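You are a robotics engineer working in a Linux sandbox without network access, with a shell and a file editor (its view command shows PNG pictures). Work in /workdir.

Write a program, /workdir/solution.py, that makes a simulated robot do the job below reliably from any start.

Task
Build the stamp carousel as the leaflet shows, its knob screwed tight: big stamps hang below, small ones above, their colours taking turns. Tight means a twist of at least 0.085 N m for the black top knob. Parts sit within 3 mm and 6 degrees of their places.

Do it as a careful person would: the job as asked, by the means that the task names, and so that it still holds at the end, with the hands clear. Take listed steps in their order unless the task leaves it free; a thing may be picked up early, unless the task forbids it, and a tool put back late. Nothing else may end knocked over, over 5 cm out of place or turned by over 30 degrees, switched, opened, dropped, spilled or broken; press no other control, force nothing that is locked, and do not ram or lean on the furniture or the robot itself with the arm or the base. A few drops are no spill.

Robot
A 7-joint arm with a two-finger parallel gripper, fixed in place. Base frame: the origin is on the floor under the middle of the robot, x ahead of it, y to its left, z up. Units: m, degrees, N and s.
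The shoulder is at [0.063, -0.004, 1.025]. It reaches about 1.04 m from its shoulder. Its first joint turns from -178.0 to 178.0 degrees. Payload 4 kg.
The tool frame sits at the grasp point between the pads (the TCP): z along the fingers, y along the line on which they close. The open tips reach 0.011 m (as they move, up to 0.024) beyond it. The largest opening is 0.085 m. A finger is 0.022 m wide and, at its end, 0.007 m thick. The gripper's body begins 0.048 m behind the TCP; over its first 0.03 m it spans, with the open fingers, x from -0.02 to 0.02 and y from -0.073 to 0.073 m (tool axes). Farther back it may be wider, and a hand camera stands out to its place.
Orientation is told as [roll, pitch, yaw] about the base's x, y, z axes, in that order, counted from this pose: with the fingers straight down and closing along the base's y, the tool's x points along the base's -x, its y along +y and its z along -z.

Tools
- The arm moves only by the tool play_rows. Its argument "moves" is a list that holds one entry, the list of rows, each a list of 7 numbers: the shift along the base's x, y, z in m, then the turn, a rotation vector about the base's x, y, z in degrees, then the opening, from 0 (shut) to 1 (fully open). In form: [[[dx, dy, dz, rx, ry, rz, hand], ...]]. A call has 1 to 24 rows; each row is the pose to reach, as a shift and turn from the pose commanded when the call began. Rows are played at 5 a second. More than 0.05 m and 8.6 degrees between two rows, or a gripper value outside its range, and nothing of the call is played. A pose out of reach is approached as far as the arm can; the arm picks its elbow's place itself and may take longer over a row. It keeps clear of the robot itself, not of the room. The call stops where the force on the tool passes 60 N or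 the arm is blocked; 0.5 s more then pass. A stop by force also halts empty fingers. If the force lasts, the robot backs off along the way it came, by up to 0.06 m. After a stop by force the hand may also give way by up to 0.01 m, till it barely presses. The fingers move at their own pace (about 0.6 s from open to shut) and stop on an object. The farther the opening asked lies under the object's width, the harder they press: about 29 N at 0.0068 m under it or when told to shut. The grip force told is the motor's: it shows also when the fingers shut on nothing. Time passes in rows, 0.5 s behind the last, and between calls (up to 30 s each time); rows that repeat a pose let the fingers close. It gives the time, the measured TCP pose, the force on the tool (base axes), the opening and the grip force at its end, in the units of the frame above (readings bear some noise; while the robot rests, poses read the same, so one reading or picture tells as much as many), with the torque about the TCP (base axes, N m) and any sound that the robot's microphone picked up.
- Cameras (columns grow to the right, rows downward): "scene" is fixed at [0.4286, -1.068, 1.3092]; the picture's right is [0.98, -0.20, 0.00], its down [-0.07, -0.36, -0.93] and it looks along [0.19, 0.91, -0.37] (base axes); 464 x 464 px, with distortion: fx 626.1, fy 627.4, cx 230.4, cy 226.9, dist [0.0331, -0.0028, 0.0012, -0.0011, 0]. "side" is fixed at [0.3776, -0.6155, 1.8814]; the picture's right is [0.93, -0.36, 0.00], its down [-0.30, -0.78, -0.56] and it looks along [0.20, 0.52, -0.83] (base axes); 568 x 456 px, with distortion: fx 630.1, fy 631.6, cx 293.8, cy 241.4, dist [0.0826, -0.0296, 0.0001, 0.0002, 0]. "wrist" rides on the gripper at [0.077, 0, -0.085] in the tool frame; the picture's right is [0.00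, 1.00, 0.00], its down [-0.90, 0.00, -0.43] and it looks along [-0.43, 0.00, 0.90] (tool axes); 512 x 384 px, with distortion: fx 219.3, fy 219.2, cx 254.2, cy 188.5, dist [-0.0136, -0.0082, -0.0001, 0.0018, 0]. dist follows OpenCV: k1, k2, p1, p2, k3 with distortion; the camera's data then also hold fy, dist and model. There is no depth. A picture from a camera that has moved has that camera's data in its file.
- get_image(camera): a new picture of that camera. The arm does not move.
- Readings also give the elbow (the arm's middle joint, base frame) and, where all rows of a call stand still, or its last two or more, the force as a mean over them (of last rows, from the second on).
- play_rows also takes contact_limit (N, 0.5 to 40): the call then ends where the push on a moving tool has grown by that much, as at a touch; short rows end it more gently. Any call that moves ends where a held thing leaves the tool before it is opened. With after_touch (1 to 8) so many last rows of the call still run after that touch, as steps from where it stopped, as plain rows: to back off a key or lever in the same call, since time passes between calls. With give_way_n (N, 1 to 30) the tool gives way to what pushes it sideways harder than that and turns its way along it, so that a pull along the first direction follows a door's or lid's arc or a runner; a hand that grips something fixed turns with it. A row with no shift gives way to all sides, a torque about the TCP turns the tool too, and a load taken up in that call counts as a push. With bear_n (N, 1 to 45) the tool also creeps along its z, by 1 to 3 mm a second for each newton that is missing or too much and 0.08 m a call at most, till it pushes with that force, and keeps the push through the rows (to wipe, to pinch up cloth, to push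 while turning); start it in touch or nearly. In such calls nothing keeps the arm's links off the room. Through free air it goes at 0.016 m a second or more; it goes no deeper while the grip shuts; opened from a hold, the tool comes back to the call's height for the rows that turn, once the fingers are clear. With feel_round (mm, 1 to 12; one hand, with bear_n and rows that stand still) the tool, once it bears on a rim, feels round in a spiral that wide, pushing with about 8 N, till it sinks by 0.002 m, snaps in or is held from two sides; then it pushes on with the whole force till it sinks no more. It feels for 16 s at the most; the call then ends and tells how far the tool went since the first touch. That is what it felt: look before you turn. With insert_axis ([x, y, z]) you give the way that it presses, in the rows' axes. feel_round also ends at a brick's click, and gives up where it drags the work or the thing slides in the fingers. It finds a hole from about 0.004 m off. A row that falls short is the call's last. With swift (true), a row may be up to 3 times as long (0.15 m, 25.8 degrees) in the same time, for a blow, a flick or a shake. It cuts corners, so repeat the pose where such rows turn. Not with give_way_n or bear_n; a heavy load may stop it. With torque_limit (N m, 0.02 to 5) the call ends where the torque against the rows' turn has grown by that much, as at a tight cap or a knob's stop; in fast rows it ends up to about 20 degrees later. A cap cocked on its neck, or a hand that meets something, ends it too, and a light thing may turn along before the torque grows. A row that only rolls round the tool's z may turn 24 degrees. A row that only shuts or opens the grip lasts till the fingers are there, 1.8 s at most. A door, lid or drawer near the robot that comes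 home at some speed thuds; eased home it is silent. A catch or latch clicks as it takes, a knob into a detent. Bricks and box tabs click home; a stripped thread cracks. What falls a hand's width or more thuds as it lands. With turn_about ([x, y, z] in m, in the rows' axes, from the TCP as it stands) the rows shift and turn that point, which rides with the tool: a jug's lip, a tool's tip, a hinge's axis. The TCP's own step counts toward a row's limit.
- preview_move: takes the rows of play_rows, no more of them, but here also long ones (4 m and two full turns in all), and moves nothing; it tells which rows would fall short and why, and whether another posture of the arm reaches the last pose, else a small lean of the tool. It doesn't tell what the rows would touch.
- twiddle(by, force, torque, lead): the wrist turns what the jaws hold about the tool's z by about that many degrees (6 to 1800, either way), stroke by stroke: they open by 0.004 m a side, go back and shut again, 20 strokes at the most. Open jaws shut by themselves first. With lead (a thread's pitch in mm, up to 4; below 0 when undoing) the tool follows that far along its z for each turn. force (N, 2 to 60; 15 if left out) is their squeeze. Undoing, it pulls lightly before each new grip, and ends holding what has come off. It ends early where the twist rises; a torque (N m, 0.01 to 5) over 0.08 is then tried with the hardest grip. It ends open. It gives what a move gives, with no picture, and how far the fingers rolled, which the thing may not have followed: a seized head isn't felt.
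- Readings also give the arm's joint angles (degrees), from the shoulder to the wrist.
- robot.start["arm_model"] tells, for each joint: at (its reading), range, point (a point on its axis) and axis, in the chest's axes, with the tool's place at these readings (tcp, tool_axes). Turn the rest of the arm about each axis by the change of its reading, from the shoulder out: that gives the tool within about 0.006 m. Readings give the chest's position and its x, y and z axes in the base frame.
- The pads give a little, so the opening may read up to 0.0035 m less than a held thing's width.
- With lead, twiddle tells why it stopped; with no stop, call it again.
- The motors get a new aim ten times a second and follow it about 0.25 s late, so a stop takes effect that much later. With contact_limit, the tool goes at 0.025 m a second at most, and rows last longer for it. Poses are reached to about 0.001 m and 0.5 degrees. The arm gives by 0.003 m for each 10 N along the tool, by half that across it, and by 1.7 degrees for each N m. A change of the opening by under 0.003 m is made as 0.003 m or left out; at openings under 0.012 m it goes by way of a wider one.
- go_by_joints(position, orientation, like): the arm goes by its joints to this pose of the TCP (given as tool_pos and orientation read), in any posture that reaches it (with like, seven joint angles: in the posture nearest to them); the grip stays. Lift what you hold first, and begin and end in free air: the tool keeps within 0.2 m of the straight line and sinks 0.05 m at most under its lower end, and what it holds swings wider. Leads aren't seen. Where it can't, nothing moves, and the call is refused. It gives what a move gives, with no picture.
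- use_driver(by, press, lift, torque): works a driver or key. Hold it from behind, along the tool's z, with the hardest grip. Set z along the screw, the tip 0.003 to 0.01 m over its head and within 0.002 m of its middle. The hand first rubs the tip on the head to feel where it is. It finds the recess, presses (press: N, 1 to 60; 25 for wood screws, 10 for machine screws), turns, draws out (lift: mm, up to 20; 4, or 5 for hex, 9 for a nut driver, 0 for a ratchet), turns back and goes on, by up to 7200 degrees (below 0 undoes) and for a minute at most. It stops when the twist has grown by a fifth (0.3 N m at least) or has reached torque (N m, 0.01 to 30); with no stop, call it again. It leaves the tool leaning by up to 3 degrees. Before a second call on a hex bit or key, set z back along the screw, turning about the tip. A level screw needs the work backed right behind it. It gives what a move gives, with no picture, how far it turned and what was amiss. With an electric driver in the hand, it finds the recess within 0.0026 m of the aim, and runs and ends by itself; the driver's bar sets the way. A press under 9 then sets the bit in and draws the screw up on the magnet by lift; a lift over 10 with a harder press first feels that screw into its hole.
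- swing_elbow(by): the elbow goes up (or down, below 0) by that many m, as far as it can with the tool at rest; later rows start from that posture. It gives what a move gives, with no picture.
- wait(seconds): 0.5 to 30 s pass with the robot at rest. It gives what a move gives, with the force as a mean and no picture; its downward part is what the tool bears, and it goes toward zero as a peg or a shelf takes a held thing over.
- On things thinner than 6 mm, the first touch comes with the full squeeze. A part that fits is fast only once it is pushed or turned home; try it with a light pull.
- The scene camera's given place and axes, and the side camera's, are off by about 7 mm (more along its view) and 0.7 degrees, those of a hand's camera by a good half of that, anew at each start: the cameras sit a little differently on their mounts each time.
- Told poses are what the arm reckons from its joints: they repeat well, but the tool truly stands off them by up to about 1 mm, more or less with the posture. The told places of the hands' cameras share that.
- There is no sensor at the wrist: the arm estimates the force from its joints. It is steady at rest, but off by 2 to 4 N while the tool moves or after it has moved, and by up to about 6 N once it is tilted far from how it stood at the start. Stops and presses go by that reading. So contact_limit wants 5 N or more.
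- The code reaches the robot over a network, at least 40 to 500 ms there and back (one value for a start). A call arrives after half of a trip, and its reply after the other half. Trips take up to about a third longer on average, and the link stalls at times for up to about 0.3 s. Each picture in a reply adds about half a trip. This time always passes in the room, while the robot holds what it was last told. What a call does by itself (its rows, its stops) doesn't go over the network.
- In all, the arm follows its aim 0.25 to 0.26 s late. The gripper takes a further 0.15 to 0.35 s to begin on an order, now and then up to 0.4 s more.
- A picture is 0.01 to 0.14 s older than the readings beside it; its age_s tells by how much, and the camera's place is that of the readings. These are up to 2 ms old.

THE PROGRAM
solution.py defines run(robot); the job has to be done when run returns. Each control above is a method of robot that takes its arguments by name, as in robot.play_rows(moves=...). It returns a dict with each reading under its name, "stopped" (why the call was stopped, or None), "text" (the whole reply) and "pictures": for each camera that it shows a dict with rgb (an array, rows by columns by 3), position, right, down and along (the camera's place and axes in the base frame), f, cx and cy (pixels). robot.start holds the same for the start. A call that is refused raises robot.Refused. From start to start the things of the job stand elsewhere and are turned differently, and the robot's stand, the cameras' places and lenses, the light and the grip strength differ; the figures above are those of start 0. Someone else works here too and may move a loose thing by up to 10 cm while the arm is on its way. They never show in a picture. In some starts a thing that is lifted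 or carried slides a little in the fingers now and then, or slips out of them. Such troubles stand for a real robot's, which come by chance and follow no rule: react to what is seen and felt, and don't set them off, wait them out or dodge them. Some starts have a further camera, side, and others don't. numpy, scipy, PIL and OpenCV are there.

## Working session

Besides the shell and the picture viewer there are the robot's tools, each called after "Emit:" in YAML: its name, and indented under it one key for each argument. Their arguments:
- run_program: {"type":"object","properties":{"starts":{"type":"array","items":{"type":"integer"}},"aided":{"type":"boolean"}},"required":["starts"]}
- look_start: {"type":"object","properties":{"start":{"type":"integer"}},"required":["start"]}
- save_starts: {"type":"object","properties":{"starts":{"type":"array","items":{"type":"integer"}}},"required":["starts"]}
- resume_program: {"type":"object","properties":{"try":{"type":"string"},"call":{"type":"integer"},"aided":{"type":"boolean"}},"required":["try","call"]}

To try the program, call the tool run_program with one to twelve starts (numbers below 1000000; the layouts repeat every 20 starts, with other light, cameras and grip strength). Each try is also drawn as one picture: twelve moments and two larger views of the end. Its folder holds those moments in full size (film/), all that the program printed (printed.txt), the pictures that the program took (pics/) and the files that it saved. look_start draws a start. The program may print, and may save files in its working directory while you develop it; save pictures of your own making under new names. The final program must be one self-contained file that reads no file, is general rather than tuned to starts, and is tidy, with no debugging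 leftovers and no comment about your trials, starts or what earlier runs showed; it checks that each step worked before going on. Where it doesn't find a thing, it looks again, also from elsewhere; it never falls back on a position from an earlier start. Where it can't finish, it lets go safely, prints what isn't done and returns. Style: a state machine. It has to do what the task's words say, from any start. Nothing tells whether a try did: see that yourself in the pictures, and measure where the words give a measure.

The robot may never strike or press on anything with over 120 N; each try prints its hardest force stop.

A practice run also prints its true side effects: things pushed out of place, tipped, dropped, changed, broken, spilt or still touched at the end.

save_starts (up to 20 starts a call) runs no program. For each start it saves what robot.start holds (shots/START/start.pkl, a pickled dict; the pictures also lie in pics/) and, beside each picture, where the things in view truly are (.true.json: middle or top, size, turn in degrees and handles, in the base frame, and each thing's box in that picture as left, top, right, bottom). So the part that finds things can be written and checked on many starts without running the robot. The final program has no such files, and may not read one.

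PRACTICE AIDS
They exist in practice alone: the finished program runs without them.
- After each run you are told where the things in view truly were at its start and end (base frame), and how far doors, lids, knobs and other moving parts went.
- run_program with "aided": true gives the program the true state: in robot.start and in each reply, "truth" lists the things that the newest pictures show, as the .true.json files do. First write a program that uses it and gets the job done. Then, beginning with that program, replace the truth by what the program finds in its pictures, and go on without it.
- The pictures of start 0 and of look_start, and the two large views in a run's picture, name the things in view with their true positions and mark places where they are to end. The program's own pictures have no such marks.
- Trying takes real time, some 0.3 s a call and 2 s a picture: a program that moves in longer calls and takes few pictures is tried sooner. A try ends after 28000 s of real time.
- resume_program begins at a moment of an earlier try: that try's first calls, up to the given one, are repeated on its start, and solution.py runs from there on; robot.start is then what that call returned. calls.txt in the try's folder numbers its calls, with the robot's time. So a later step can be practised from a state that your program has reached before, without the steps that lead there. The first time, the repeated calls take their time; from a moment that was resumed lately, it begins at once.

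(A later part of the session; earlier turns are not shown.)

```bash
cd /workdir && cat src/p1_models.py src/p2_vision.py
```

```text
"""Builds the stamp carousel: sleeves, washers and wheels go over the rod, the stamps are
hung in the wheels' forks, and the knob is screwed tight.

Everything is found with the wrist camera, by fitting outlines of the parts to its pictures.
Lengths are in metres and angles in degrees, in the robot's base frame.
"""
import copy
from collections import Counter
from contextlib import suppress
from dataclasses import dataclass, replace
from enum import Enum, auto
from functools import lru_cache
from typing import NamedTuple

import cv2
import numpy as np
from scipy.spatial.transform import Rotation

MM = 0.001
X, Y, UP = np.eye(3)


# ------------------------------------------------------------------------------ frames

def turn(axis, degrees):
    return Rotation.from_rotvec(np.asarray(axis, float) * degrees, degrees=True).as_matrix()


def frame(position, rotation=np.eye(3)):
    result = np.eye(4)
    result[:3, :3], result[:3, 3] = rotation, position
    return result


def carry(pose, points):
    """Takes points from the frame `pose` into the frame around it."""
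    return np.asarray(points) @ pose[:3, :3].T + pose[:3, 3]


def twisted(pose, twist, pivot):
    """`pose` after a shift (twist[:3]) and a turn about `pivot` (twist[3:], radians)."""
    rotation = Rotation.from_rotvec(twist[3:]).as_matrix()
    return frame(pivot + twist[:3] - rotation @ pivot, rotation) @ pose


def level(degrees):
    """The level unit vector with that bearing."""
    return np.array([np.cos(np.radians(degrees)), np.sin(np.radians(degrees)), 0.0])


def bearing(vector):
    return float(np.degrees(np.arctan2(vector[1], vector[0])))


def wrap(degrees, period=360.0):
    return (degrees + period / 2) % period - period / 2


def apart(a, b):
    """Distance of two points as seen from above."""
    return float(np.hypot(a[0] - b[0], a[1] - b[1]))


# ------------------------------------------------------------------------------- parts

PLATE = 4 * MM          # thickness of the wheels' plates


def lathe(*profile):
    """Surface points of a convex round solid, from (height, radius) pairs in mm."""
    ring = np.array([level(a) for a in np.arange(0, 360, 7.5)])
    return np.concatenate([ring * r + UP * z for z, r in profile]) * MM


def fork_rim(flat, slot_end, tip, slot, root_width, tip_width):
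    """Points and tangents round the top face of a wheel with six forks (sizes in mm)."""
    middle = flat * level(30)[:2]
    root = middle + (middle[1] - root_width) / level(30)[0] * level(-60)[:2]
    half = [((slot_end, slot - 1), (slot_end, 1)), ((tip - 2, slot), (slot_end + 2, slot)),
            ((tip, tip_width - 1.5), (tip, slot + 1.5)), (root + (2, 0), (tip - 2, tip_width)),
            (middle + level(-60)[:2], root + 1.5 * level(120)[:2])]
    sides = [((b[0], -b[1]), (a[0], -a[1])) for a, b in half] + half
    points, tangents = [], []
    for a, b in np.array(sides, float):
        for share in np.linspace(0, 1, max(2, int(np.linalg.norm(b - a) / 2.5))):
            points.append([*(a + share * (b - a)), PLATE / MM])
            tangents.append([*(b - a) / np.linalg.norm(b - a), 0])
    forks = [turn(UP, a).T for a in range(0, 360, 60)]
    return (np.concatenate([np.array(points) @ fork for fork in forks]) * MM,
            np.concatenate([np.array(tangents) @ fork for fork in forks]))


@dataclass(frozen=True, eq=False)
class Kind:
    """A kind of part. Its frame has z along its axis and the origin in its underside."""
    name: str
    family: str
    colour: str             # what it is spotted by
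    solids: tuple           # (colour, surface points) of the convex pieces that show well
    mark: float             # height of the spot that it is spotted by
    radius: float
    height: float
    grip_height: float = 0.0
    grip_width: float = 0.0
    rim: tuple = ()         # wheels: outline of the plate
    seat: float = 0.0       # wheels: radius at which the stamps hang
    sink: float = 0.0       # stamps: height that is level with the plate's top when hung


def big_stamp(colour):
    head = lathe((38, 5), (42, 9.9), (46, 10.2), (53, 10.3), (56, 9.1), (57.5, 4))
    neck = lathe((14, 4.3), (38, 4.4))
    return Kind(f"big {colour} stamp", "stamp", colour, ((colour, head), (colour, neck)),
                49 * MM, 13.5 * MM, 58 * MM, 50 * MM, 20.5 * MM, sink=42 * MM)


def small_stamp(colour):
    head = lathe((31, 4), (34.2, 7.9), (37.5, 8.2), (43, 8.3), (45.8, 7.2), (47.5, 3.2))
    neck = lathe((11, 3.6), (31, 3.9))
    return Kind(f"small {colour} stamp", "stamp", colour, ((colour, head), (colour, neck)),
                40 * MM, 9.5 * MM, 48 * MM, 42.5 * MM, 16.6 * MM, sink=34 * MM)


BORE = 4.2      # radius of the holes, in mm
FOOT = Kind("foot", "foot", "black", (("black", lathe((0, 61.7), (7, 62.2))),),
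            4 * MM, 62 * MM, 16 * MM)
SLEEVE = Kind("sleeve", "sleeve", "black", (("black", lathe((56, BORE))),),
              56 * MM, 6.8 * MM, 56 * MM, 46 * MM, 13.3 * MM)
WASHER = Kind("washer", "washer", "white", (("white", lathe((3, 11))),),
              3 * MM, 11 * MM, 3 * MM, 1.5 * MM, 21.4 * MM)
SHADED_WASHER = replace(WASHER, solids=(("any", lathe((3, 11))), ("any", lathe((1.5, BORE)))))
KNOB = Kind("knob", "knob", "black",
            (("black", lathe((0, 11.8), (12, 12.7), (16.7, 12.2), (18.7, 11.2), (21, 3))),),
            10 * MM, 13 * MM, 21 * MM, 13 * MM, 25.8 * MM)
BIG_WHEEL = Kind("big wheel", "wheel", "grey", (),
                 4 * MM, 75 * MM, 24 * MM, 19 * MM, 19.1 * MM,
                 rim=fork_rim(50.5, 50.1, 73.5, 5.5, 14, 13.1), seat=58 * MM)
SMALL_WHEEL = Kind("small wheel", "wheel", "grey", (),
                   4 * MM, 57.5 * MM, 24 * MM, 19 * MM, 19.1 * MM,
                   rim=fork_rim(36.8, 34.7, 55.3, 5, 13.5, 12.6), seat=40 * MM)
RED, BLUE = big_stamp("red"), big_stamp("blue")
GREEN, YELLOW = small_stamp("green"), small_stamp("yellow")

BOARD = 9 * MM          # thickness of the board that the parts wait on
PEG = 9 * MM            # the washers wait on pegs of this height
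ROD_TOP = 193 * MM      # over the board
ROD_SHOULDER = 183 * MM  # where the rod's thin, threaded tip begins


@dataclass(eq=False)
class Part:
    kind: Kind
    pose: np.ndarray
    support: float = 1.0    # share of its outline in view that the pictures confirmed
    in_view: int = 0        # points of its outline that were in view

    @property
    def position(self):
        return self.pose[:3, 3]

    @property
    def axis(self):
        return self.pose[:3, 2]

    @property
    def yaw(self):
        return bearing(self.pose[:3, 0])

    @property
    def upright(self):
        return self.axis[2] > 0.7

    def point(self, height):
        return self.position + self.axis * height

    def bulk(self):
        """Points round the cylinder that the part fits into."""
        radius, height = self.kind.radius / MM, self.kind.height / MM
        return carry(self.pose, lathe((0, radius), (height, radius), (0, radius / 2), (0, 0)))

    def columns(self):
        """The part as upright cylinders to keep clear of: (x, y, radius, top)."""
        kind = self.kind
        if kind.rim:
            return [(*self.position[:2], kind.radius, self.point(PLATE + 3 * MM)[2]),
                    (*self.position[:2], 10 * MM, self.point(kind.height)[2])]
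        rise = kind.radius * np.hypot(*self.axis[:2])
        return [(*self.point(height)[:2], kind.radius, self.point(height)[2] + rise)
                for height in np.linspace(kind.height, 0, 1 if self.upright else 5)]


def standing(kind, place, yaw=0.0):
    return Part(kind, frame(place, turn(UP, yaw)))


def lying(kind, place, direction):
    """A part on its side, with its mark over `place` and its top toward `direction`."""
    thickness = kind.grip_width / 2
    droop = np.degrees((kind.radius - thickness) / (0.75 * kind.height))
    rotation = turn(UP, direction) @ turn(Y, 90 + droop)
    return Part(kind, frame(place + UP * thickness - rotation[:, 2] * kind.mark, rotation))


# -------------------------------------------------------------------------------- hand

FINGERS_DOWN = np.diag([-1.0, 1.0, -1.0])
FULL_OPENING = 85 * MM
CAMERA_IN_TOOL = frame(np.array([77, 0, -85]) * MM, turn(Y, -25.5) @ turn(UP, 90))
PAD_CORNER = np.array([-11, 0, 24.3]) * MM      # the pads' lowest point when the hand leans


class Calibration(NamedTuple):
    """How the truth differs from what the robot tells."""
    mount: np.ndarray = np.eye(4)       # the camera's pose, seen from its told one
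    drift: np.ndarray = np.zeros(3)     # between the told places of camera and tool
    offsets: np.ndarray = np.zeros(7)   # of the joints' readings, in radians

    def skew(self, joints):
        """The frame that turns a told pose into the true one; `joints` are (point, axis)."""
        result = np.eye(4)
        for (point, axis), offset in zip(joints, self.offsets):
            result = twisted(result, np.append(np.zeros(3), axis * offset), point)
        return result


def hand_rotation(heading, tilt):
    """The fingers lean by `tilt` toward `heading`, with the camera on that side."""
    return turn(UP, heading) @ turn(Y, -tilt) @ turn(UP, 180) @ FINGERS_DOWN


def prism(x_range, outline):
    """Corners of a convex piece of the hand: an outline in (y, z) drawn along x, in mm."""
    return np.array([[(x, y, z) for y, z in outline] for x in x_range], float) * MM


def block(x_range, half_width, z_range):
    (low, high), w = z_range, half_width
    return prism(x_range, [(-w, low), (w, low), (w, high), (-w, high)])


@lru_cache(maxsize=None)
def hand_pieces(opening_mm):
    """The hand as convex pieces in the tool frame; the first six are the fingers."""
    pad = opening_mm / 2
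    swing = np.arcsin((pad - 5.5) / 57.5)
    joint = -77.5 + 57.5 * np.cos(swing)
    tip = joint + 44.5
    knee_y, knee_z = 30.6 + 31.7 * np.sin(swing + 1.0), -83.5 + 31.7 * np.cos(swing + 1.0)
    finger = [
        prism((-11, 11), [(pad, tip), (pad + 7.5, tip), (pad + 10, tip - 38), (pad, tip - 38)]),
        prism((-14, 14), [(pad + 2, tip - 36), (pad + 14, tip - 36), (pad + 31, joint - 3),
                          (knee_y + 7, knee_z), (knee_y, knee_z - 8), (25, -92)]),
        prism((-19.5, 19.5), [(pad + 1.5, joint + 4), (pad + 13, joint + 4), (20, -80), (7, -80)])]
    return finger + [piece * (1, -1, 1) for piece in finger] + [
        block((-22, 22), 38, (-85, -53)),           # palm
        block((-38, 38), 40, (-140, -88)),          # body
        block((-46, 46), 46, (-330, -140)),         # wrist
        block((-57, -32), 22, (-120, -83)),         # box behind the palm
        block((38, 98), 20, (-118, -82)),           # camera and its stalk
        block((37, 80), 46, (-162, -140))]          # housing above the camera


@lru_cache(maxsize=None)
def hand_points(opening_mm, with_fingers=True):
    """Points all over the hand, in the tool frame."""
    spacing, points = 7 * MM, []
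    for near, far in hand_pieces(opening_mm)[0 if with_fingers else 6:]:
        rim = np.concatenate([np.linspace(a, b, int(np.linalg.norm(b - a) / spacing) + 2)[1:]
                              for a, b in zip(near, np.roll(near, -1, axis=0))])
        middle, depth = rim.mean(axis=0), far[0] - near[0]
        face = np.concatenate([middle + (rim[::2] - middle) * share for share in (0.2, 0.45, 0.7)])
        points += [rim + depth * share for share in np.linspace(0, 1, int(depth[0] / spacing) + 2)]
        points += [face, face + depth]
    return np.concatenate(points)


def clearance(points, columns, enough=30 * MM):
    """The least gap between some points and upright cylinders (x, y, radius, top)."""
    columns = np.array(columns)
    points = points[points[:, 2] < columns[:, 3].max() + enough]
    aside = np.hypot(points[:, :1] - columns[:, 0], points[:, 1:2] - columns[:, 1]) - columns[:, 2]
    return float(np.maximum(aside, points[:, 2:] - columns[:, 3]).min(initial=enough))


# ---------------------------------------------------------------------------- pictures

# Colours are taken relative to the board's. Each mix of them falls by about 1 from a thing of
# that colour to the board. An edge of the colour "any" is a change of colour either way.
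COLOUR_MIXES = {
    "red": (1.2, -1.3, -0.4), "blue": (-1.0, -0.4, 0.9), "green": (-1.5, 1.4, -0.4),
    "yellow": (0.4, 0.5, -1.4), "grey": (-0.7, 0.0, 2.0), "white": (0.0, 0.0, 1.0),
    "black": (-0.6, -0.5, -0.3), "any": ((0.6, -2.5), (0.6, 0.0), (0.6, 2.5))}
# Shading makes rounded things look this many pixels slimmer than they are.
EDGE_LOSS = {"red": 0.3, "blue": 0.3, "green": 0.3, "yellow": 0.3, "black": 0.2}


def board_colour(rgb, tint=None):
    """The board's colour in a picture; `tint` is its colour in an earlier one."""
    pixels = rgb[::4, ::4].reshape(-1, 3).astype(np.float32) + 1
    brightness = pixels.mean(axis=1)
    if tint is None:
        pixels = pixels[brightness > 0.6 * np.percentile(brightness, 80)]
        warmth = pixels[:, 0] / pixels[:, 2]
        return np.median(pixels[warmth > np.median(warmth)], axis=0)
    ratio = pixels / tint
    gain = ratio.mean(axis=1)
    alike = (np.ptp(ratio, axis=1) < 0.12 * gain) & (gain > 0.5)
    return tint * (np.percentile(gain[alike], 60) if alike.sum() > 200 else 1.0)


class View:
    """A picture of the wrist camera, with the pose it was taken from."""

    def __init__(self, picture, arm, tint):
        self.focus = np.array([picture["f"], picture.get("fy", picture["f"])])
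        self.centre = np.array([picture["cx"], picture["cy"]])
        self.distortion = np.array(picture.get("dist", np.zeros(5)), float)
        axes = np.array([picture["right"], picture["down"], picture["along"]]).T
        self.told = frame(picture["position"], Rotation.from_matrix(axes).as_matrix())
        self.tint = board_colour(picture["rgb"], tint)
        self.rgb = cv2.GaussianBlur(picture["rgb"].astype(np.float32), (0, 0), 0.6) / self.tint
        self.drift = (self.told @ np.linalg.inv(CAMERA_IN_TOOL) - arm.told)[:3, 3]
        self.joints = arm.joints
        self.correct(arm.calibration)
        self.hidden = self.finger_mask(arm.width)

    def correct(self, calibration):
        nominal = calibration.skew(self.joints) @ frame(-calibration.drift) @ self.told
        self.pose = nominal @ calibration.mount
        self.inverse = np.linalg.inv(self.pose)
        self.tool = nominal @ np.linalg.inv(CAMERA_IN_TOOL)

    def finger_mask(self, opening):
        mask = np.zeros(self.rgb.shape[:2], np.uint8)
        for piece in hand_pieces(round(opening / MM))[:7]:
            corners = carry(self.tool, piece.reshape(-1, 3))
            inside = (corners[:, None] + np.linspace(0, 1, 5)[:, None, None, None]
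                      * (corners[None] - corners[:, None])).reshape(-1, 3)
            pixels = self.project(inside)
            pixels = pixels[np.abs(pixels - self.centre).max(axis=1) < 500]
            if len(pixels) > 2:
                cv2.fillConvexPoly(mask, cv2.convexHull(pixels.round().astype(np.int32)), 1)
        return cv2.dilate(mask, np.ones((5, 5), np.uint8))

    def without(self, mask):
        """The same picture with some more of it set aside."""
        view = copy.copy(self)
        view.hidden = self.hidden | cv2.dilate(mask, np.ones((5, 5), np.uint8))
        return view

    def behind(self, *solids):
        """The same picture without what some convex solids cover."""
        mask = np.zeros_like(self.hidden)
        for points in solids:
            pixels = np.clip(self.project(points), -2000, 2000).round().astype(np.int32)
            cv2.fillConvexPoly(mask, cv2.convexHull(pixels), 1)
        return self.without(mask)

    def project(self, points):
        """Pixels of points; those far outside the field of view land far off the picture."""
        local = carry(self.inverse, points)
        flat = local[..., :2] / np.maximum(local[..., 2:], 1e-3)
        x, y = flat[..., 0], flat[..., 1]
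        r2 = np.minimum(x * x + y * y, 3.0)
        k1, k2, p1, p2, k3 = self.distortion
        radial = 1 + r2 * (k1 + r2 * (k2 + r2 * k3))
        near_x, near_y = np.clip(x, -2, 2), np.clip(y, -2, 2)
        bent = np.stack([x * radial + 2 * p1 * near_x * near_y + p2 * (r2 + 2 * near_x ** 2),
                         y * radial + 2 * p2 * near_x * near_y + p1 * (r2 + 2 * near_y ** 2)], -1)
        return bent * self.focus + self.centre

    def at_height(self, pixel, z):
        """The point of height z that a pixel shows, or None."""
        matrix = np.array([[self.focus[0], 0, self.centre[0]],
                           [0, self.focus[1], self.centre[1]], [0, 0, 1]])
        flat = cv2.undistortPoints(np.array([[pixel]], float), matrix, self.distortion)[0, 0]
        ray, origin = self.pose[:3, :3] @ (*flat, 1), self.pose[:3, 3]
        if ray[2] > -0.3 or origin[2] < z:
            return None
        return origin + ray * (z - origin[2]) / ray[2]

    def scale(self, point):
        """Pixels to the metre at a point."""
        return self.focus[0] / max(carry(self.inverse, point)[2], 0.02)

    def shows(self, pixels):
        rows, columns = self.hidden.shape
        u, v = np.clip(pixels, -1, (columns, rows)).round().astype(int).T
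        inside = (u > 2) & (u < columns - 3) & (v > 2) & (v < rows - 3)
        return inside & (self.hidden[v % rows, u % columns] == 0)

    def fall(self, colour, inner, outer):
        """How much a colour falls from the pixels `inner` to the pixels `outer`."""
        a, b = (cv2.remap(self.rgb, pixels.astype(np.float32), None, cv2.INTER_LINEAR,
                          borderMode=cv2.BORDER_REPLICATE) for pixels in (inner, outer))
        change = (a - b) @ np.array(COLOUR_MIXES[colour])
        return np.linalg.norm(change, axis=-1) if colour == "any" else change

    def mask(self, colour):
        red, green, blue = cv2.split(self.rgb + 0.03)
        light = (red + green + blue) / 3
        found = {
            "red": lambda: (red > 1.55 * green) & (red > 0.4),
            "blue": lambda: (blue > 2.0 * red) & (blue > 0.5),
            "green": lambda: (green > 1.5 * red) & (green > blue) & (green > 0.3),
            "yellow": lambda: (green > 1.75 * blue) & (red < 1.4 * green) & (green > 0.4),
            "grey": lambda: (blue > 1.25 * red) & (blue < 1.9 * red) & (light > 0.6),
            "white": lambda: (blue > 1.12 * red) & (light > 1.25),
            "wood": lambda: (blue > 0.7 * red) & (blue < 1.13 * red) & (light > 0.5),
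            "black": lambda: (light < 0.45) | (light < 0.8) & (blue > 1.13 * red)}[colour]()
        return (found & (self.hidden == 0)).astype(np.uint8)


# ---------------------------------------------------------------------- fitting outlines

def silhouette(view, points):
    """Evenly spaced points of a convex solid's silhouette, and its corners in the picture."""
    pixels = view.project(points)
    corners = cv2.convexHull(pixels.astype(np.float32), returnPoints=False)[:, 0]
    loop = np.append(corners, corners[0])
    run = np.append(0, np.cumsum(np.linalg.norm(np.diff(pixels[loop], axis=0), axis=1)))
    stops = np.linspace(0, run[-1], int(np.clip(run[-1] / 2, 12, 120)), endpoint=False)
    outline = np.stack([np.interp(stops, run, axis) for axis in points[loop].T], axis=1)
    return outline, pixels[corners].astype(np.float32)


def outlines(view, part):
    """The visible outline of a part, piece by piece: (colour, points, pixels, normals)."""
    pieces = []
    solids = [(colour, *silhouette(view, carry(part.pose, points)))
              for colour, points in part.kind.solids]
    for colour, points, own in solids:
        pixels = view.project(points)
        free = np.array([colour == "any" or all(
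            cv2.pointPolygonTest(hull, tuple(pixel), True) < -1.5
            for _, _, hull in solids if hull is not own) for pixel in pixels])
        along = np.roll(pixels, -1, axis=0) - np.roll(pixels, 1, axis=0)
        pieces.append((colour, points[free], pixels[free], along[free]))
    if part.kind.rim:
        points, tangents = part.kind.rim
        pixels = view.project(carry(part.pose, points))
        along = view.project(carry(part.pose, points + tangents * MM)) - pixels
        pieces.append((part.kind.colour, carry(part.pose, points), pixels, along))
    result = []
    for colour, points, pixels, along in pieces:
        normals = along[:, ::-1] * (1, -1) / (np.linalg.norm(along, axis=1)[:, None] + 1e-9)
        seen = view.shows(pixels)
        if seen.any():
            result.append((colour, points[seen], pixels[seen], normals[seen]))
    return result


@dataclass
class Edges:
    """Edges found across an outline."""
    points: np.ndarray      # the outline's points that have one
    gains: np.ndarray       # pixels that each moves across the outline per metre of shift
    offsets: np.ndarray     # pixels from each to its edge
    sought: int             # points of the outline that were in view

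    def rows(self, pivot):
        """How the offsets answer a twist about `pivot`."""
        return np.hstack([self.gains, np.cross(self.points - pivot, self.gains)])


def find_edges(view, part, reach):
    steps = np.arange(-reach - 1.5, reach + 1.6, 0.5)
    found, sought = [(np.zeros((0, 3)), np.zeros((0, 3)), np.zeros(0))], 0
    for colour, points, pixels, normals in outlines(view, part):
        lines = pixels[:, None] + steps[:, None] * normals[:, None]
        fall, places = view.fall(colour, lines[:, :-4], lines[:, 4:]), steps[2:-2]
        peak = (fall[:, 1:-1] >= fall[:, :-2]) & (fall[:, 1:-1] > fall[:, 2:])
        merit = peak * np.minimum(fall[:, 1:-1], 0.6) * np.exp(-0.5 * (places[1:-1] / reach) ** 2)
        row, best = np.arange(len(points)), merit.argmax(axis=1) + 1
        before, top, after = (fall[row, best + k] for k in (-1, 0, 1))
        offsets = places[best] + 0.25 * (before - after) / np.minimum(before - 2 * top + after, -1e-6)
        good = (merit.max(axis=1) > 0) & (top > 0.12) & view.shows(pixels + offsets[:, None] * normals)
        gains = np.stack([((view.project(points + 1e-4 * axis) - pixels) * normals).sum(axis=1)
                          for axis in (X, Y, UP)], axis=1) / 1e-4
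        found.append((points[good], gains[good], offsets[good] + EDGE_LOSS.get(colour, 0)))
        sought += len(points)
    return Edges(*(np.concatenate(column) for column in zip(*found)), sought)


def solve(rows, offsets, so_far, tolerance):
    """A robust least-squares step for unknowns whose likely size is 1."""
    step = np.zeros(rows.shape[1])
    for _ in range(5):
        weights = 2 / (1 + ((offsets - rows @ step) / tolerance) ** 2)
        step = np.linalg.solve(rows.T @ (rows * weights[:, None]) + np.eye(len(step)),
                               rows.T @ (weights * offsets) - so_far)
    return step


def shifts(size, *directions):
    return [np.append(size * direction, np.zeros(3)) for direction in directions]


def turns(degrees, *axes):
    return [np.append(np.zeros(3), np.radians(degrees) * axis) for axis in axes]


def fit(part, views, freedom, reach=6):
    """Moves a part, by the twists in `freedom`, till its outline lies on the pictures' edges."""
    freedom = np.array(freedom).T
    moved, so_far = Part(part.kind, part.pose), np.zeros(freedom.shape[1])
    for pixels in (reach, reach, max(reach / 2, 2), 2, 2):
        pivot = moved.point(part.kind.grip_height)
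        edges = [find_edges(view, moved, pixels) for view in views]
        rows = np.concatenate([e.rows(pivot) for e in edges]) @ freedom
        offsets = np.concatenate([e.offsets for e in edges])
        step = solve(rows, offsets, so_far, pixels / 3)
        so_far += step
        moved.pose = twisted(moved.pose, freedom @ step, pivot)
    moved.in_view = sum(e.sought for e in edges)
    moved.support = np.sum(np.abs(offsets - rows @ step) < 1.0) / max(moved.in_view, 12)
    return moved


def contrast(view, part):
    """How well a part's outline matches the picture just where it is."""
    falls = [view.fall(colour, (pixels - 1.5 * normals)[None], (pixels + 1.5 * normals)[None])[0]
             for colour, _, pixels, normals in outlines(view, part)]
    return float(np.clip(np.concatenate(falls), -0.4, 0.4).mean()) if falls else 0.0
```

```bash
cd /workdir && cat src/p3_search.py src/p4_arm.py src/p5_bench.py
```

```text
# ------------------------------------------------------------- finding parts, calibrating

ON_TABLE = shifts(10 * MM, X, Y)
SPINNING = turns(10, UP)
FAIR, GOOD = 0.55, 0.8      # shares of an outline that the pictures confirm


def table_freedom(part):
    return ON_TABLE + (SPINNING if part.kind.rim or not part.upright else [])


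def best_yaw(part, view):
    """A wheel turned to the nearest angle at which its forks match the picture."""
    return max((standing(part.kind, part.position, part.yaw + angle) for angle in range(-30, 30, 3)),
               key=lambda trial: contrast(view, trial))


def spots(view, kind, z):
    """Points of height z at which the picture has a blob of a part's colour and size, with
    bare wood round it."""
    inner = 0.9 * kind.seat if kind.rim else np.abs(kind.solids[0][1][:, 0]).max()
    mask, wood = view.mask(kind.colour), view.mask("wood")
    if kind.family != "sleeve":
        _, labels, stats, _ = cv2.connectedComponentsWithStats(1 - mask, connectivity=4)
        widest = 1.2 * inner * view.focus[0] / max(view.pose[2, 3] - z, 0.05)
        mask |= (stats[:, cv2.CC_STAT_AREA] < widest ** 2)[labels]
    depth = cv2.GaussianBlur(cv2.distanceTransform(mask, cv2.DIST_L2, 5), (0, 0), 1.0)
    peaks = (depth >= cv2.dilate(depth, np.ones((7, 7), np.uint8))) & (depth > 0.7)
    points = []
    for v, u in sorted(np.argwhere(peaks), key=lambda pixel: -depth[tuple(pixel)]):
        point = view.at_height((u, v), z)
        if point is None or any(apart(point, other) < inner for other in points):
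            continue
        if not 0.5 < (depth[v, u] + 0.7) / (inner * view.scale(point)) < 1.6:
            continue
        ring = view.project(point + lathe((0, kind.radius / MM + 7)))
        columns, rows = ring[view.shows(ring)].round().astype(int).T
        if wood[rows, columns].sum() > 0.3 * max(len(rows), 12):
            points.append(point)
    return points


def standing_guesses(view, kind, floor):
    """Parts of a kind that seem to stand upright at the height `floor`."""
    for point in spots(view, kind, floor + kind.mark):
        part = standing(kind, point - UP * kind.mark)
        yield best_yaw(part, view) if kind.rim else part


def lying_guesses(view, kind, floor):
    """Parts of a kind that seem to lie on their side at the height `floor`."""
    for point in spots(view, kind, floor + kind.grip_width / 2):
        yield max((lying(kind, np.append(point[:2], floor), angle) for angle in range(0, 360, 15)),
                  key=lambda trial: contrast(view, trial))


def search(views, kind, guesses, floor):
    """The parts of a kind that the pictures agree on."""
    found = []
    for view in views:
        for guess in guesses(view, kind, floor):
            if all(apart(guess.position, part.position) > 5 * MM for part in found):
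                part = fit(guess, [view], table_freedom(guess))
                if part.support > FAIR:
                    found.append(fit(part, views, table_freedom(guess), 4))
    return [part for part in found if part.support > FAIR]


def surest(parts):
    """The parts, the surest first, without those that are one with a surer one."""
    distinct = []
    for part in sorted(parts, key=lambda part: -part.support):
        mark = part.point(part.kind.mark)
        if all(apart(mark, other.point(part.kind.mark)) > 1.5 * part.kind.radius for other in distinct):
            distinct.append(part)
    return distinct


def find_foot(view):
    """The foot, at the height that its size in the picture tells; or None."""
    feet = [fit(guess, [view], shifts(30 * MM, X, Y, UP), 8)
            for floor in view.pose[2, 3] - np.geomspace(0.22, 0.6, 9)
            for guess in standing_guesses(view, FOOT, floor)]
    feet = [foot for foot in feet if foot.support > 0.7 and foot.in_view > 50]
    return max(feet, key=lambda foot: foot.support * foot.in_view, default=None)


def calibrate(views, parts, mount=np.eye(4)):
    """Calibrates camera and arm by pictures of the same parts, taken from several sides.
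    The parts, which stand on one board, are moved to their true places."""
    calibration = Calibration(mount, np.mean([view.drift for view in views], axis=0))
    mount_size, joint_size = np.repeat([5 * MM, np.radians(0.6)], 3), np.radians(0.07)
    part_size = np.array([10 * MM, 10 * MM, 0.2 * MM, 0, 0, 0.1])
    wobble_size = np.repeat([0.25 * MM, np.radians(0.03)], 3)
    # The unknowns: the mount, the joints' offsets, the board's height, each part, each view.
    board, first_part, first_view = 13, 14, 14 + 6 * len(parts)
    so_far = np.zeros(first_view + 6 * len(views))
    for reach in (8, 8, 5, 3, 2, 2):
        rows, offsets = [], []
        for i, view in enumerate(views):
            view.correct(calibration)
            for k, part in enumerate(parts):
                edges = find_edges(view, part, reach)
                camera = -edges.rows(view.pose[:3, 3]) @ np.kron(np.eye(2), view.pose[:3, :3])
                row = np.zeros((len(camera), len(so_far)))
                row[:, :6] = camera * mount_size
                for j, (point, axis) in enumerate(view.joints):
                    row[:, 6 + j] = -edges.rows(point)[:, 3:] @ axis * joint_size
                row[:, board] = edges.gains[:, 2] * 10 * MM
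                row[:, first_part + 6 * k:][:, :6] = edges.rows(part.position) * part_size
                row[:, first_view + 6 * i:][:, :6] = camera * wobble_size
                rows.append(row)
                offsets.append(edges.offsets)
        step = solve(np.concatenate(rows), np.concatenate(offsets), so_far, reach / 3)
        so_far[:first_view] += step[:first_view]
        mount = mount @ twisted(np.eye(4), step[:6] * mount_size, np.zeros(3))
        calibration = calibration._replace(mount=mount, offsets=so_far[6:13] * joint_size)
        for k, part in enumerate(parts):
            twist = step[first_part + 6 * k:][:6] * part_size
            twist[2] += step[board] * 10 * MM
            part.pose = twisted(part.pose, twist, part.position)
    for view in views:
        view.correct(calibration)
    return calibration


# --------------------------------------------------------------------------------- arm
# An "aim" is a pose of the hand: the TCP's x, y and z, its heading and its tilt.

class Setback(Exception):
    """A step did not go as it should."""


class Slipped(Setback):
    """The held part has left the fingers."""


def aim_at(point, grip_point, heading, tilt):
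    """The aim that brings `grip_point` of the tool frame to `point`."""
    return np.array([*(point - hand_rotation(heading, tilt) @ grip_point), heading, tilt])


def pose_of(aim):
    return frame(aim[:3], hand_rotation(aim[3], aim[4]))


def aim_of(pose):
    heading = wrap(bearing(pose[:3, 1]) + 90)
    tilt = np.degrees(np.arctan2(pose[:3, 2] @ level(heading), -pose[2, 2]))
    return np.array([*pose[:3, 3], heading, tilt])


def shifted(aim, shift):
    return aim + np.append(shift, (0, 0))


def between(start, end, step):
    """Aims that lead from `start` to `end`."""
    change = end - start
    count = max(np.linalg.norm(change[:3]) / step, np.linalg.norm(change[3:]) / 8, 1)
    return list(np.linspace(start, end, int(np.ceil(count)) + 1)[1:])


class Arm:
    """Moves the hand, and keeps track of the pose that it was last told."""

    def __init__(self, robot):
        self.robot, self.reading, self.calibration = robot, robot.start, Calibration()
        self.opening, self.held_width = self.width, None
        self.commanded, self.aim = self.told, aim_of(self.told)
        self.shoulder = self.joints[1][0]
        self.wrist_length = np.linalg.norm(self.told[:3, 3] - self.joints[5][0])

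    @property
    def joints(self):
        """A point on each joint's axis, and that axis."""
        model, link, joints = self.robot.start["arm_model"], frame(self.reading["chest position"]), []
        for point, axis, at, angle in zip(np.array(model["point"]), np.array(model["axis"]),
                                          model["at"], self.reading["joint angles"]):
            joints.append((carry(link, point), link[:3, :3] @ axis))
            link = link @ frame(point, turn(axis, angle - at)) @ frame(-point)
        return joints

    @property
    def told(self):
        """The tool's pose as the robot tells it."""
        rotation = Rotation.from_euler("xyz", self.reading["orientation"], degrees=True)
        return frame(self.reading["tool_pos"], rotation.as_matrix() @ FINGERS_DOWN)

    @property
    def pose(self):
        return self.calibration.skew(self.joints) @ self.told

    @property
    def width(self):
        return self.reading["grip_width"]

    @property
    def roll(self):
        """The last joint's angle, which grows with the heading."""
        return self.reading["joint angles"][6]

    def wrist(self, aim):
        """Where the wrist would be, from the shoulder."""
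        return carry(pose_of(aim), -UP * self.wrist_length) - self.shoulder

    def is_cramped(self, aim):
        """Whether the elbow would have to bend too far, at that aim or on rising from it."""
        x, y, z = self.wrist(aim)
        return np.linalg.norm((x, y, max(z, 0))) < 0.255

    def reaches(self, *aims):
        return all(np.linalg.norm(self.wrist(aim)) < 0.728 and not self.is_cramped(aim) for aim in aims)

    def adopt(self, reading):
        """Takes the measured pose as the commanded one, without losing count of turns."""
        heading = self.aim[3] - self.roll
        self.reading = reading
        heading += self.roll
        self.commanded, self.aim = self.told, aim_of(self.pose)
        self.aim[3] = heading + wrap(self.aim[3] - heading)

    def play(self, aims, **limits):
        """One call's rows. Tells whether they all ran."""
        to_told = np.linalg.inv(self.calibration.skew(self.joints))
        rows = []
        for aim in aims:
            pose = to_told @ pose_of(aim)
            rotation = Rotation.from_matrix(pose[:3, :3] @ self.commanded[:3, :3].T)
            rows.append([*(pose[:3, 3] - self.commanded[:3, 3]).tolist(),
                         *rotation.as_rotvec(degrees=True).tolist(),
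                         float(min(self.opening / FULL_OPENING, 1))])
        self.reading = self.robot.play_rows(moves=[rows], **limits)
        stopped, reached = self.reading["stopped"], self.pose[:3, 3]
        if stopped and "the row's line" in stopped:
            line = [point for start, end in zip([self.aim] + aims, aims)
                    for point in between(start, end, 0.2 * MM)]
            aims = [min(line, key=lambda point: np.linalg.norm(point[:3] - reached))]
        self.aim, self.commanded = aims[-1], to_told @ pose_of(aims[-1])
        strayed = np.linalg.norm(self.told[:3, 3] - self.commanded[:3, 3]) > 5 * MM
        if strayed or "bear_n" in limits or stopped and "the measured one" in stopped:
            self.adopt(self.reading)
        if self.held_width and (self.width < self.held_width - 3.5 * MM or "left the tool" in str(stopped)):
            self.held_width = None
            raise Slipped("the part slipped out of the fingers")
        if (stopped or strayed) and not limits:
            raise Setback("the arm stopped short")
        return not (stopped or strayed)

    def move(self, *aims, step=40 * MM, **limits):
        """Goes through the aims on straight lines. Tells whether it got there untouched."""
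        rows = [row for start, end in zip((self.aim,) + aims, aims) for row in between(start, end, step)]
        return all(self.play(rows[i:i + 20], **limits) for i in range(0, len(rows), 20))

    def settle(self, aim):
        """Goes gently to an aim in free air, and learns from where it comes to rest."""
        self.move(aim, aim, step=15 * MM)
        self.commanded = frame(0.25 * (self.told - self.commanded)[:3, 3]) @ self.commanded

    def feel(self, *aims, force=7, step=5 * MM):
        """Moves slowly, and stops at a touch. Tells whether it got there untouched."""
        return self.move(*aims, step=step, contact_limit=force)

    def feel_round(self):
        """Presses down lightly and circles till what it holds sinks. Tells how far it sank."""
        height = self.pose[2, 3]
        self.play([self.aim] * 2, bear_n=8, feel_round=4, insert_axis=[0, 0, -1])
        return height - self.pose[2, 3]

    def swing(self, aim):
        """Goes to an aim by the joints, with the elbow up and the wrist untwisted."""
        angles = Rotation.from_matrix(hand_rotation(*aim[3:]) @ FINGERS_DOWN).as_euler("xyz", degrees=True)
        self.reading = self.robot.go_by_joints(position=aim[:3].tolist(), orientation=angles.tolist(),
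                                               like=[0, 10, 0, 100, 0, 50, 0])
        self.aim, self.commanded = aim, pose_of(aim)

    def open(self, width):
        self.opening, self.held_width = width, None
        self.play([self.aim])

    def grip(self, width):
        """Shuts the fingers. Tells whether they hold something that wide."""
        self.opening = 0.0
        self.play([self.aim] * 2)
        if abs(self.width - width) < 2.5 * MM:
            self.held_width = width
        return self.held_width is not None

    def twiddle(self, **orders):
        """Turns what is between the fingers, and lets it go. Tells why it stopped, if it did."""
        self.held_width = None
        self.adopt(self.robot.twiddle(**orders))
        self.opening = self.width
        return self.reading["stopped"]


# ------------------------------------------------------------------- what is on the bench

@dataclass(frozen=True)
class Step:
    """A step of the leaflet, and how its part is held."""
    name: str
    kinds: tuple            # stamps: the two colours that take turns
    seat: float             # height of the part's underside over the board, when in place
    tilt: float             # the lower a part goes, the more the hand leans to pass the rod
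    grip_point: tuple       # where the part is between the pads, in mm in the tool frame


STEPS = (Step("the lower sleeve", (SLEEVE,), 16 * MM, 52, (0, 0, 12)),
         Step("the lower washer", (WASHER,), 72 * MM, 52, (-3, 0, 16)),
         Step("the big wheel", (BIG_WHEEL,), 75 * MM, 30, (0, 0, 16)),
         Step("the big stamps", (RED, BLUE), 37 * MM, 20, (-3, 0, 18)),
         Step("the upper sleeve", (SLEEVE,), 99 * MM, 38, (0, 0, 12)),
         Step("the upper washer", (WASHER,), 155 * MM, 20, (-3, 0, 18)),
         Step("the small wheel", (SMALL_WHEEL,), 158 * MM, 30, (0, 0, 16)),
         Step("the small stamps", (GREEN, YELLOW), 128 * MM, 20, (-3, 0, 18)),
         Step("the knob", (KNOB,), 183.5 * MM, 0, (0, 0, 16)))

# A stamp goes into the fork at the bearing ENTRY, and turns the wheel on to PARKED, which
# brings up the next fork.
ENTRY, PARKED = 150, 210


class Bench:
    """What is known of the carousel and of the parts round it."""

    def __init__(self, foot):
        self.rod = foot.position    # where the rod's axis meets the board
        self.yaw = 0.0              # of the board
        self.done = 0               # steps that are finished
        self.wheel = None           # the top wheel on the rod
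        self.forks = []             # the kind of stamp in each of its forks, or None
        self.first_fork = 0         # one of the forks that take the first colour
        self.fork = 0               # the fork that is being worked on
        self.loose = []             # parts that lie about
        self.strays = []            # parts that have turned up since the last survey
        self.pegs = []              # columns: the pins that sleeves and washers wait on
        self.places = []            # points on the board at which a part may be set down

    @property
    def board(self):
        """Height of the board's top."""
        return self.rod[2]

    @property
    def step(self):
        return STEPS[self.done]

    @property
    def kind(self):
        """The kind of part that is due."""
        return self.step.kinds[(self.fork - self.first_fork) % len(self.step.kinds)]

    def step_for(self, kind):
        return next(step for step in STEPS[self.done:] if kind in step.kinds)

    def still_due(self):
        """How many parts of each kind are not yet in place."""
        due = Counter()
        for step in STEPS[self.done:]:
            due.update({kind: 3 if kind.family == "stamp" else 1 for kind in step.kinds})
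        return due - Counter(self.forks)

    def fork_point(self, radius, fork=None):
        """A point on the middle line of a fork, level with the top of the wheel's plate."""
        direction = level(60 * (self.fork if fork is None else fork))
        return carry(self.wheel.pose, radius * direction + UP * PLATE)

    # ---- room

    def carousel(self):
        """The carousel, as far as it is built, as columns."""
        x, y = self.rod[:2]
        return [(x, y, FOOT.radius, self.board + FOOT.height), (x, y, SLEEVE.radius, self.board + ROD_TOP)] + [
            (x, y, step.kinds[0].radius, self.board + step.seat + step.kinds[0].height)
            for step in STEPS[:self.done + (self.done == len(STEPS) - 1)]
            if step.kinds[0].family in ("wheel", "knob")]

    def obstacles(self, but=None):
        return self.carousel() + self.pegs + [
            column for part in self.loose + self.strays if part is not but for column in part.columns()]

    def is_in_way(self, part):
        """Whether a part stands where the big stamps are brought in, or are going to hang."""
        x, y, radius, top = np.array(part.columns()).T
        needed = np.where(top > self.board + 40 * MM, 112 * MM, 85 * MM)
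        return bool(np.any(np.hypot(x - self.rod[0], y - self.rod[1]) - radius < needed))

    def map_board(self):
        """Notes the board's bearing, its pegs and its extent, from how the parts are laid out."""
        wheels = [wrap(part.yaw - ENTRY, 60) for part in self.loose if part.kind.rim]
        self.yaw = float(np.clip(min(wheels, key=abs, default=0), -5, 5))
        self.pegs = [(*part.position[:2], 5 * MM, self.board + 15 * MM)
                     for part in self.loose if part.kind in (SLEEVE, WASHER)]
        points = np.array([self.rod[:2]] + [part.position[:2] for part in self.loose], np.float32)
        hull, (low, high) = cv2.convexHull(points), np.percentile(points, (0, 100), axis=0)
        self.places = [np.array([x, y, self.board]) for x in np.arange(low[0], high[0], 20 * MM)
                       for y in np.arange(low[1], high[1], 20 * MM)
                       if cv2.pointPolygonTest(hull, (float(x), float(y)), True) > -5 * MM]

    # ---- loose parts

    def beside_carousel(self, view):
        return view.behind(*(self.rod + lathe((0, radius / MM), ((top - self.board) / MM, radius / MM))
                             for _, _, radius, top in self.carousel()))

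    def find(self, views, kind, count):
        """Up to so many loose parts of a kind: on the board, or else fallen over or off it."""
        floors = (self.board, self.board - BOARD)
        ways = [(standing_guesses, floor) for floor in floors]
        if kind is WASHER:
            ways.insert(0, (standing_guesses, self.board + PEG))
        elif not kind.rim:
            ways += [(lying_guesses, floor) for floor in floors]
        found = []
        for guesses, floor in ways:
            found = surest(found + search(views, kind, guesses, floor))
            if sum(part.support > 0.85 for part in found) >= count:
                break
        return found[:count]

    def take_stock(self, views):
        views = [self.beside_carousel(view) for view in views]
        self.loose = [part for kind, count in self.still_due().items() for part in self.find(views, kind, count)]
        self.strays = []

    def notice_strays(self, view):
        """Notes parts that a picture shows where none was known."""
        view = self.beside_carousel(view).behind(*(part.bulk() for part in self.loose + self.strays))
        self.strays += [part for kind in self.still_due() for part in self.find([view], kind, 1)
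                        if part.support > GOOD]

    def shortage(self):
        """How many parts of the kind that is due were not seen for sure."""
        return self.still_due()[self.kind] - sum(
            part.kind is self.kind and part.support > GOOD for part in self.loose)

    # ---- the carousel

    def fit_wheel(self, wheel, views):
        """A wheel on the rod, measured anew."""
        views = [view.without(np.max([view.mask(stamp.colour) for stamp in (RED, BLUE, GREEN, YELLOW)], axis=0))
                 for view in views]
        freedom = shifts(2 * MM, X, Y) + shifts(1 * MM, UP) + turns(2, X, Y) + SPINNING
        return fit(best_yaw(wheel, views[0]), views, freedom)

    def track(self, view):
        """Measures the rod's place and the top wheel's pose. Tells whether they were in view."""
        seen = self.fit_wheel(self.wheel, [view]) if self.wheel else fit(standing(FOOT, self.rod), [view], ON_TABLE)
        if seen.in_view < 45:
            return False
        if seen.support < 0.25:
            raise Setback("the carousel is not where it was")
        if seen.support > 0.7:
            self.rod = self.rod + (seen.point(12 * MM) - self.rod) * (0.5, 0.5, 0)
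        self.wheel = self.wheel and seen
        return True

    def hung_stamp(self, views, kind, fork):
        """The stamp of that kind in a fork, or None."""
        wheel = self.wheel.kind
        seen = max((fit(standing(kind, self.fork_point(radius, fork) - UP * kind.sink), views,
                        shifts(4 * MM, X, Y) + shifts(1 * MM, UP))
                    for radius in (wheel.seat, wheel.seat + 9 * MM)), key=lambda part: part.support)
        return seen if seen.support > FAIR else None

    def recount_forks(self, views):
        self.wheel = self.fit_wheel(self.wheel, views)
        for fork in range(6):
            self.forks[fork] = next((kind for kind in self.step.kinds if self.hung_stamp(views, kind, fork)), None)
            if self.forks[fork]:
                self.first_fork = fork - self.step.kinds.index(self.forks[fork])

    def on_rod(self, views):
        """The washer, wheel or knob that is due, if the pictures show it on the rod; or None."""
        place = standing(self.kind, self.rod + UP * self.step.seat, ENTRY)
        if self.kind.rim:
            seen = self.fit_wheel(place, views)
        else:
            seen = fit(place, views, shifts(1 * MM, X, Y) + shifts(4 * MM, UP))
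        return seen if seen.support > FAIR else None

    def is_seated(self, part):
        return part is not None and abs(part.position[2] - self.board - self.step.seat) < 2.2 * MM

    def finish_step(self, part=None):
        if self.kind.rim:
            self.wheel, self.forks, self.first_fork = part, [None] * 6, 0
        self.done += 1
```

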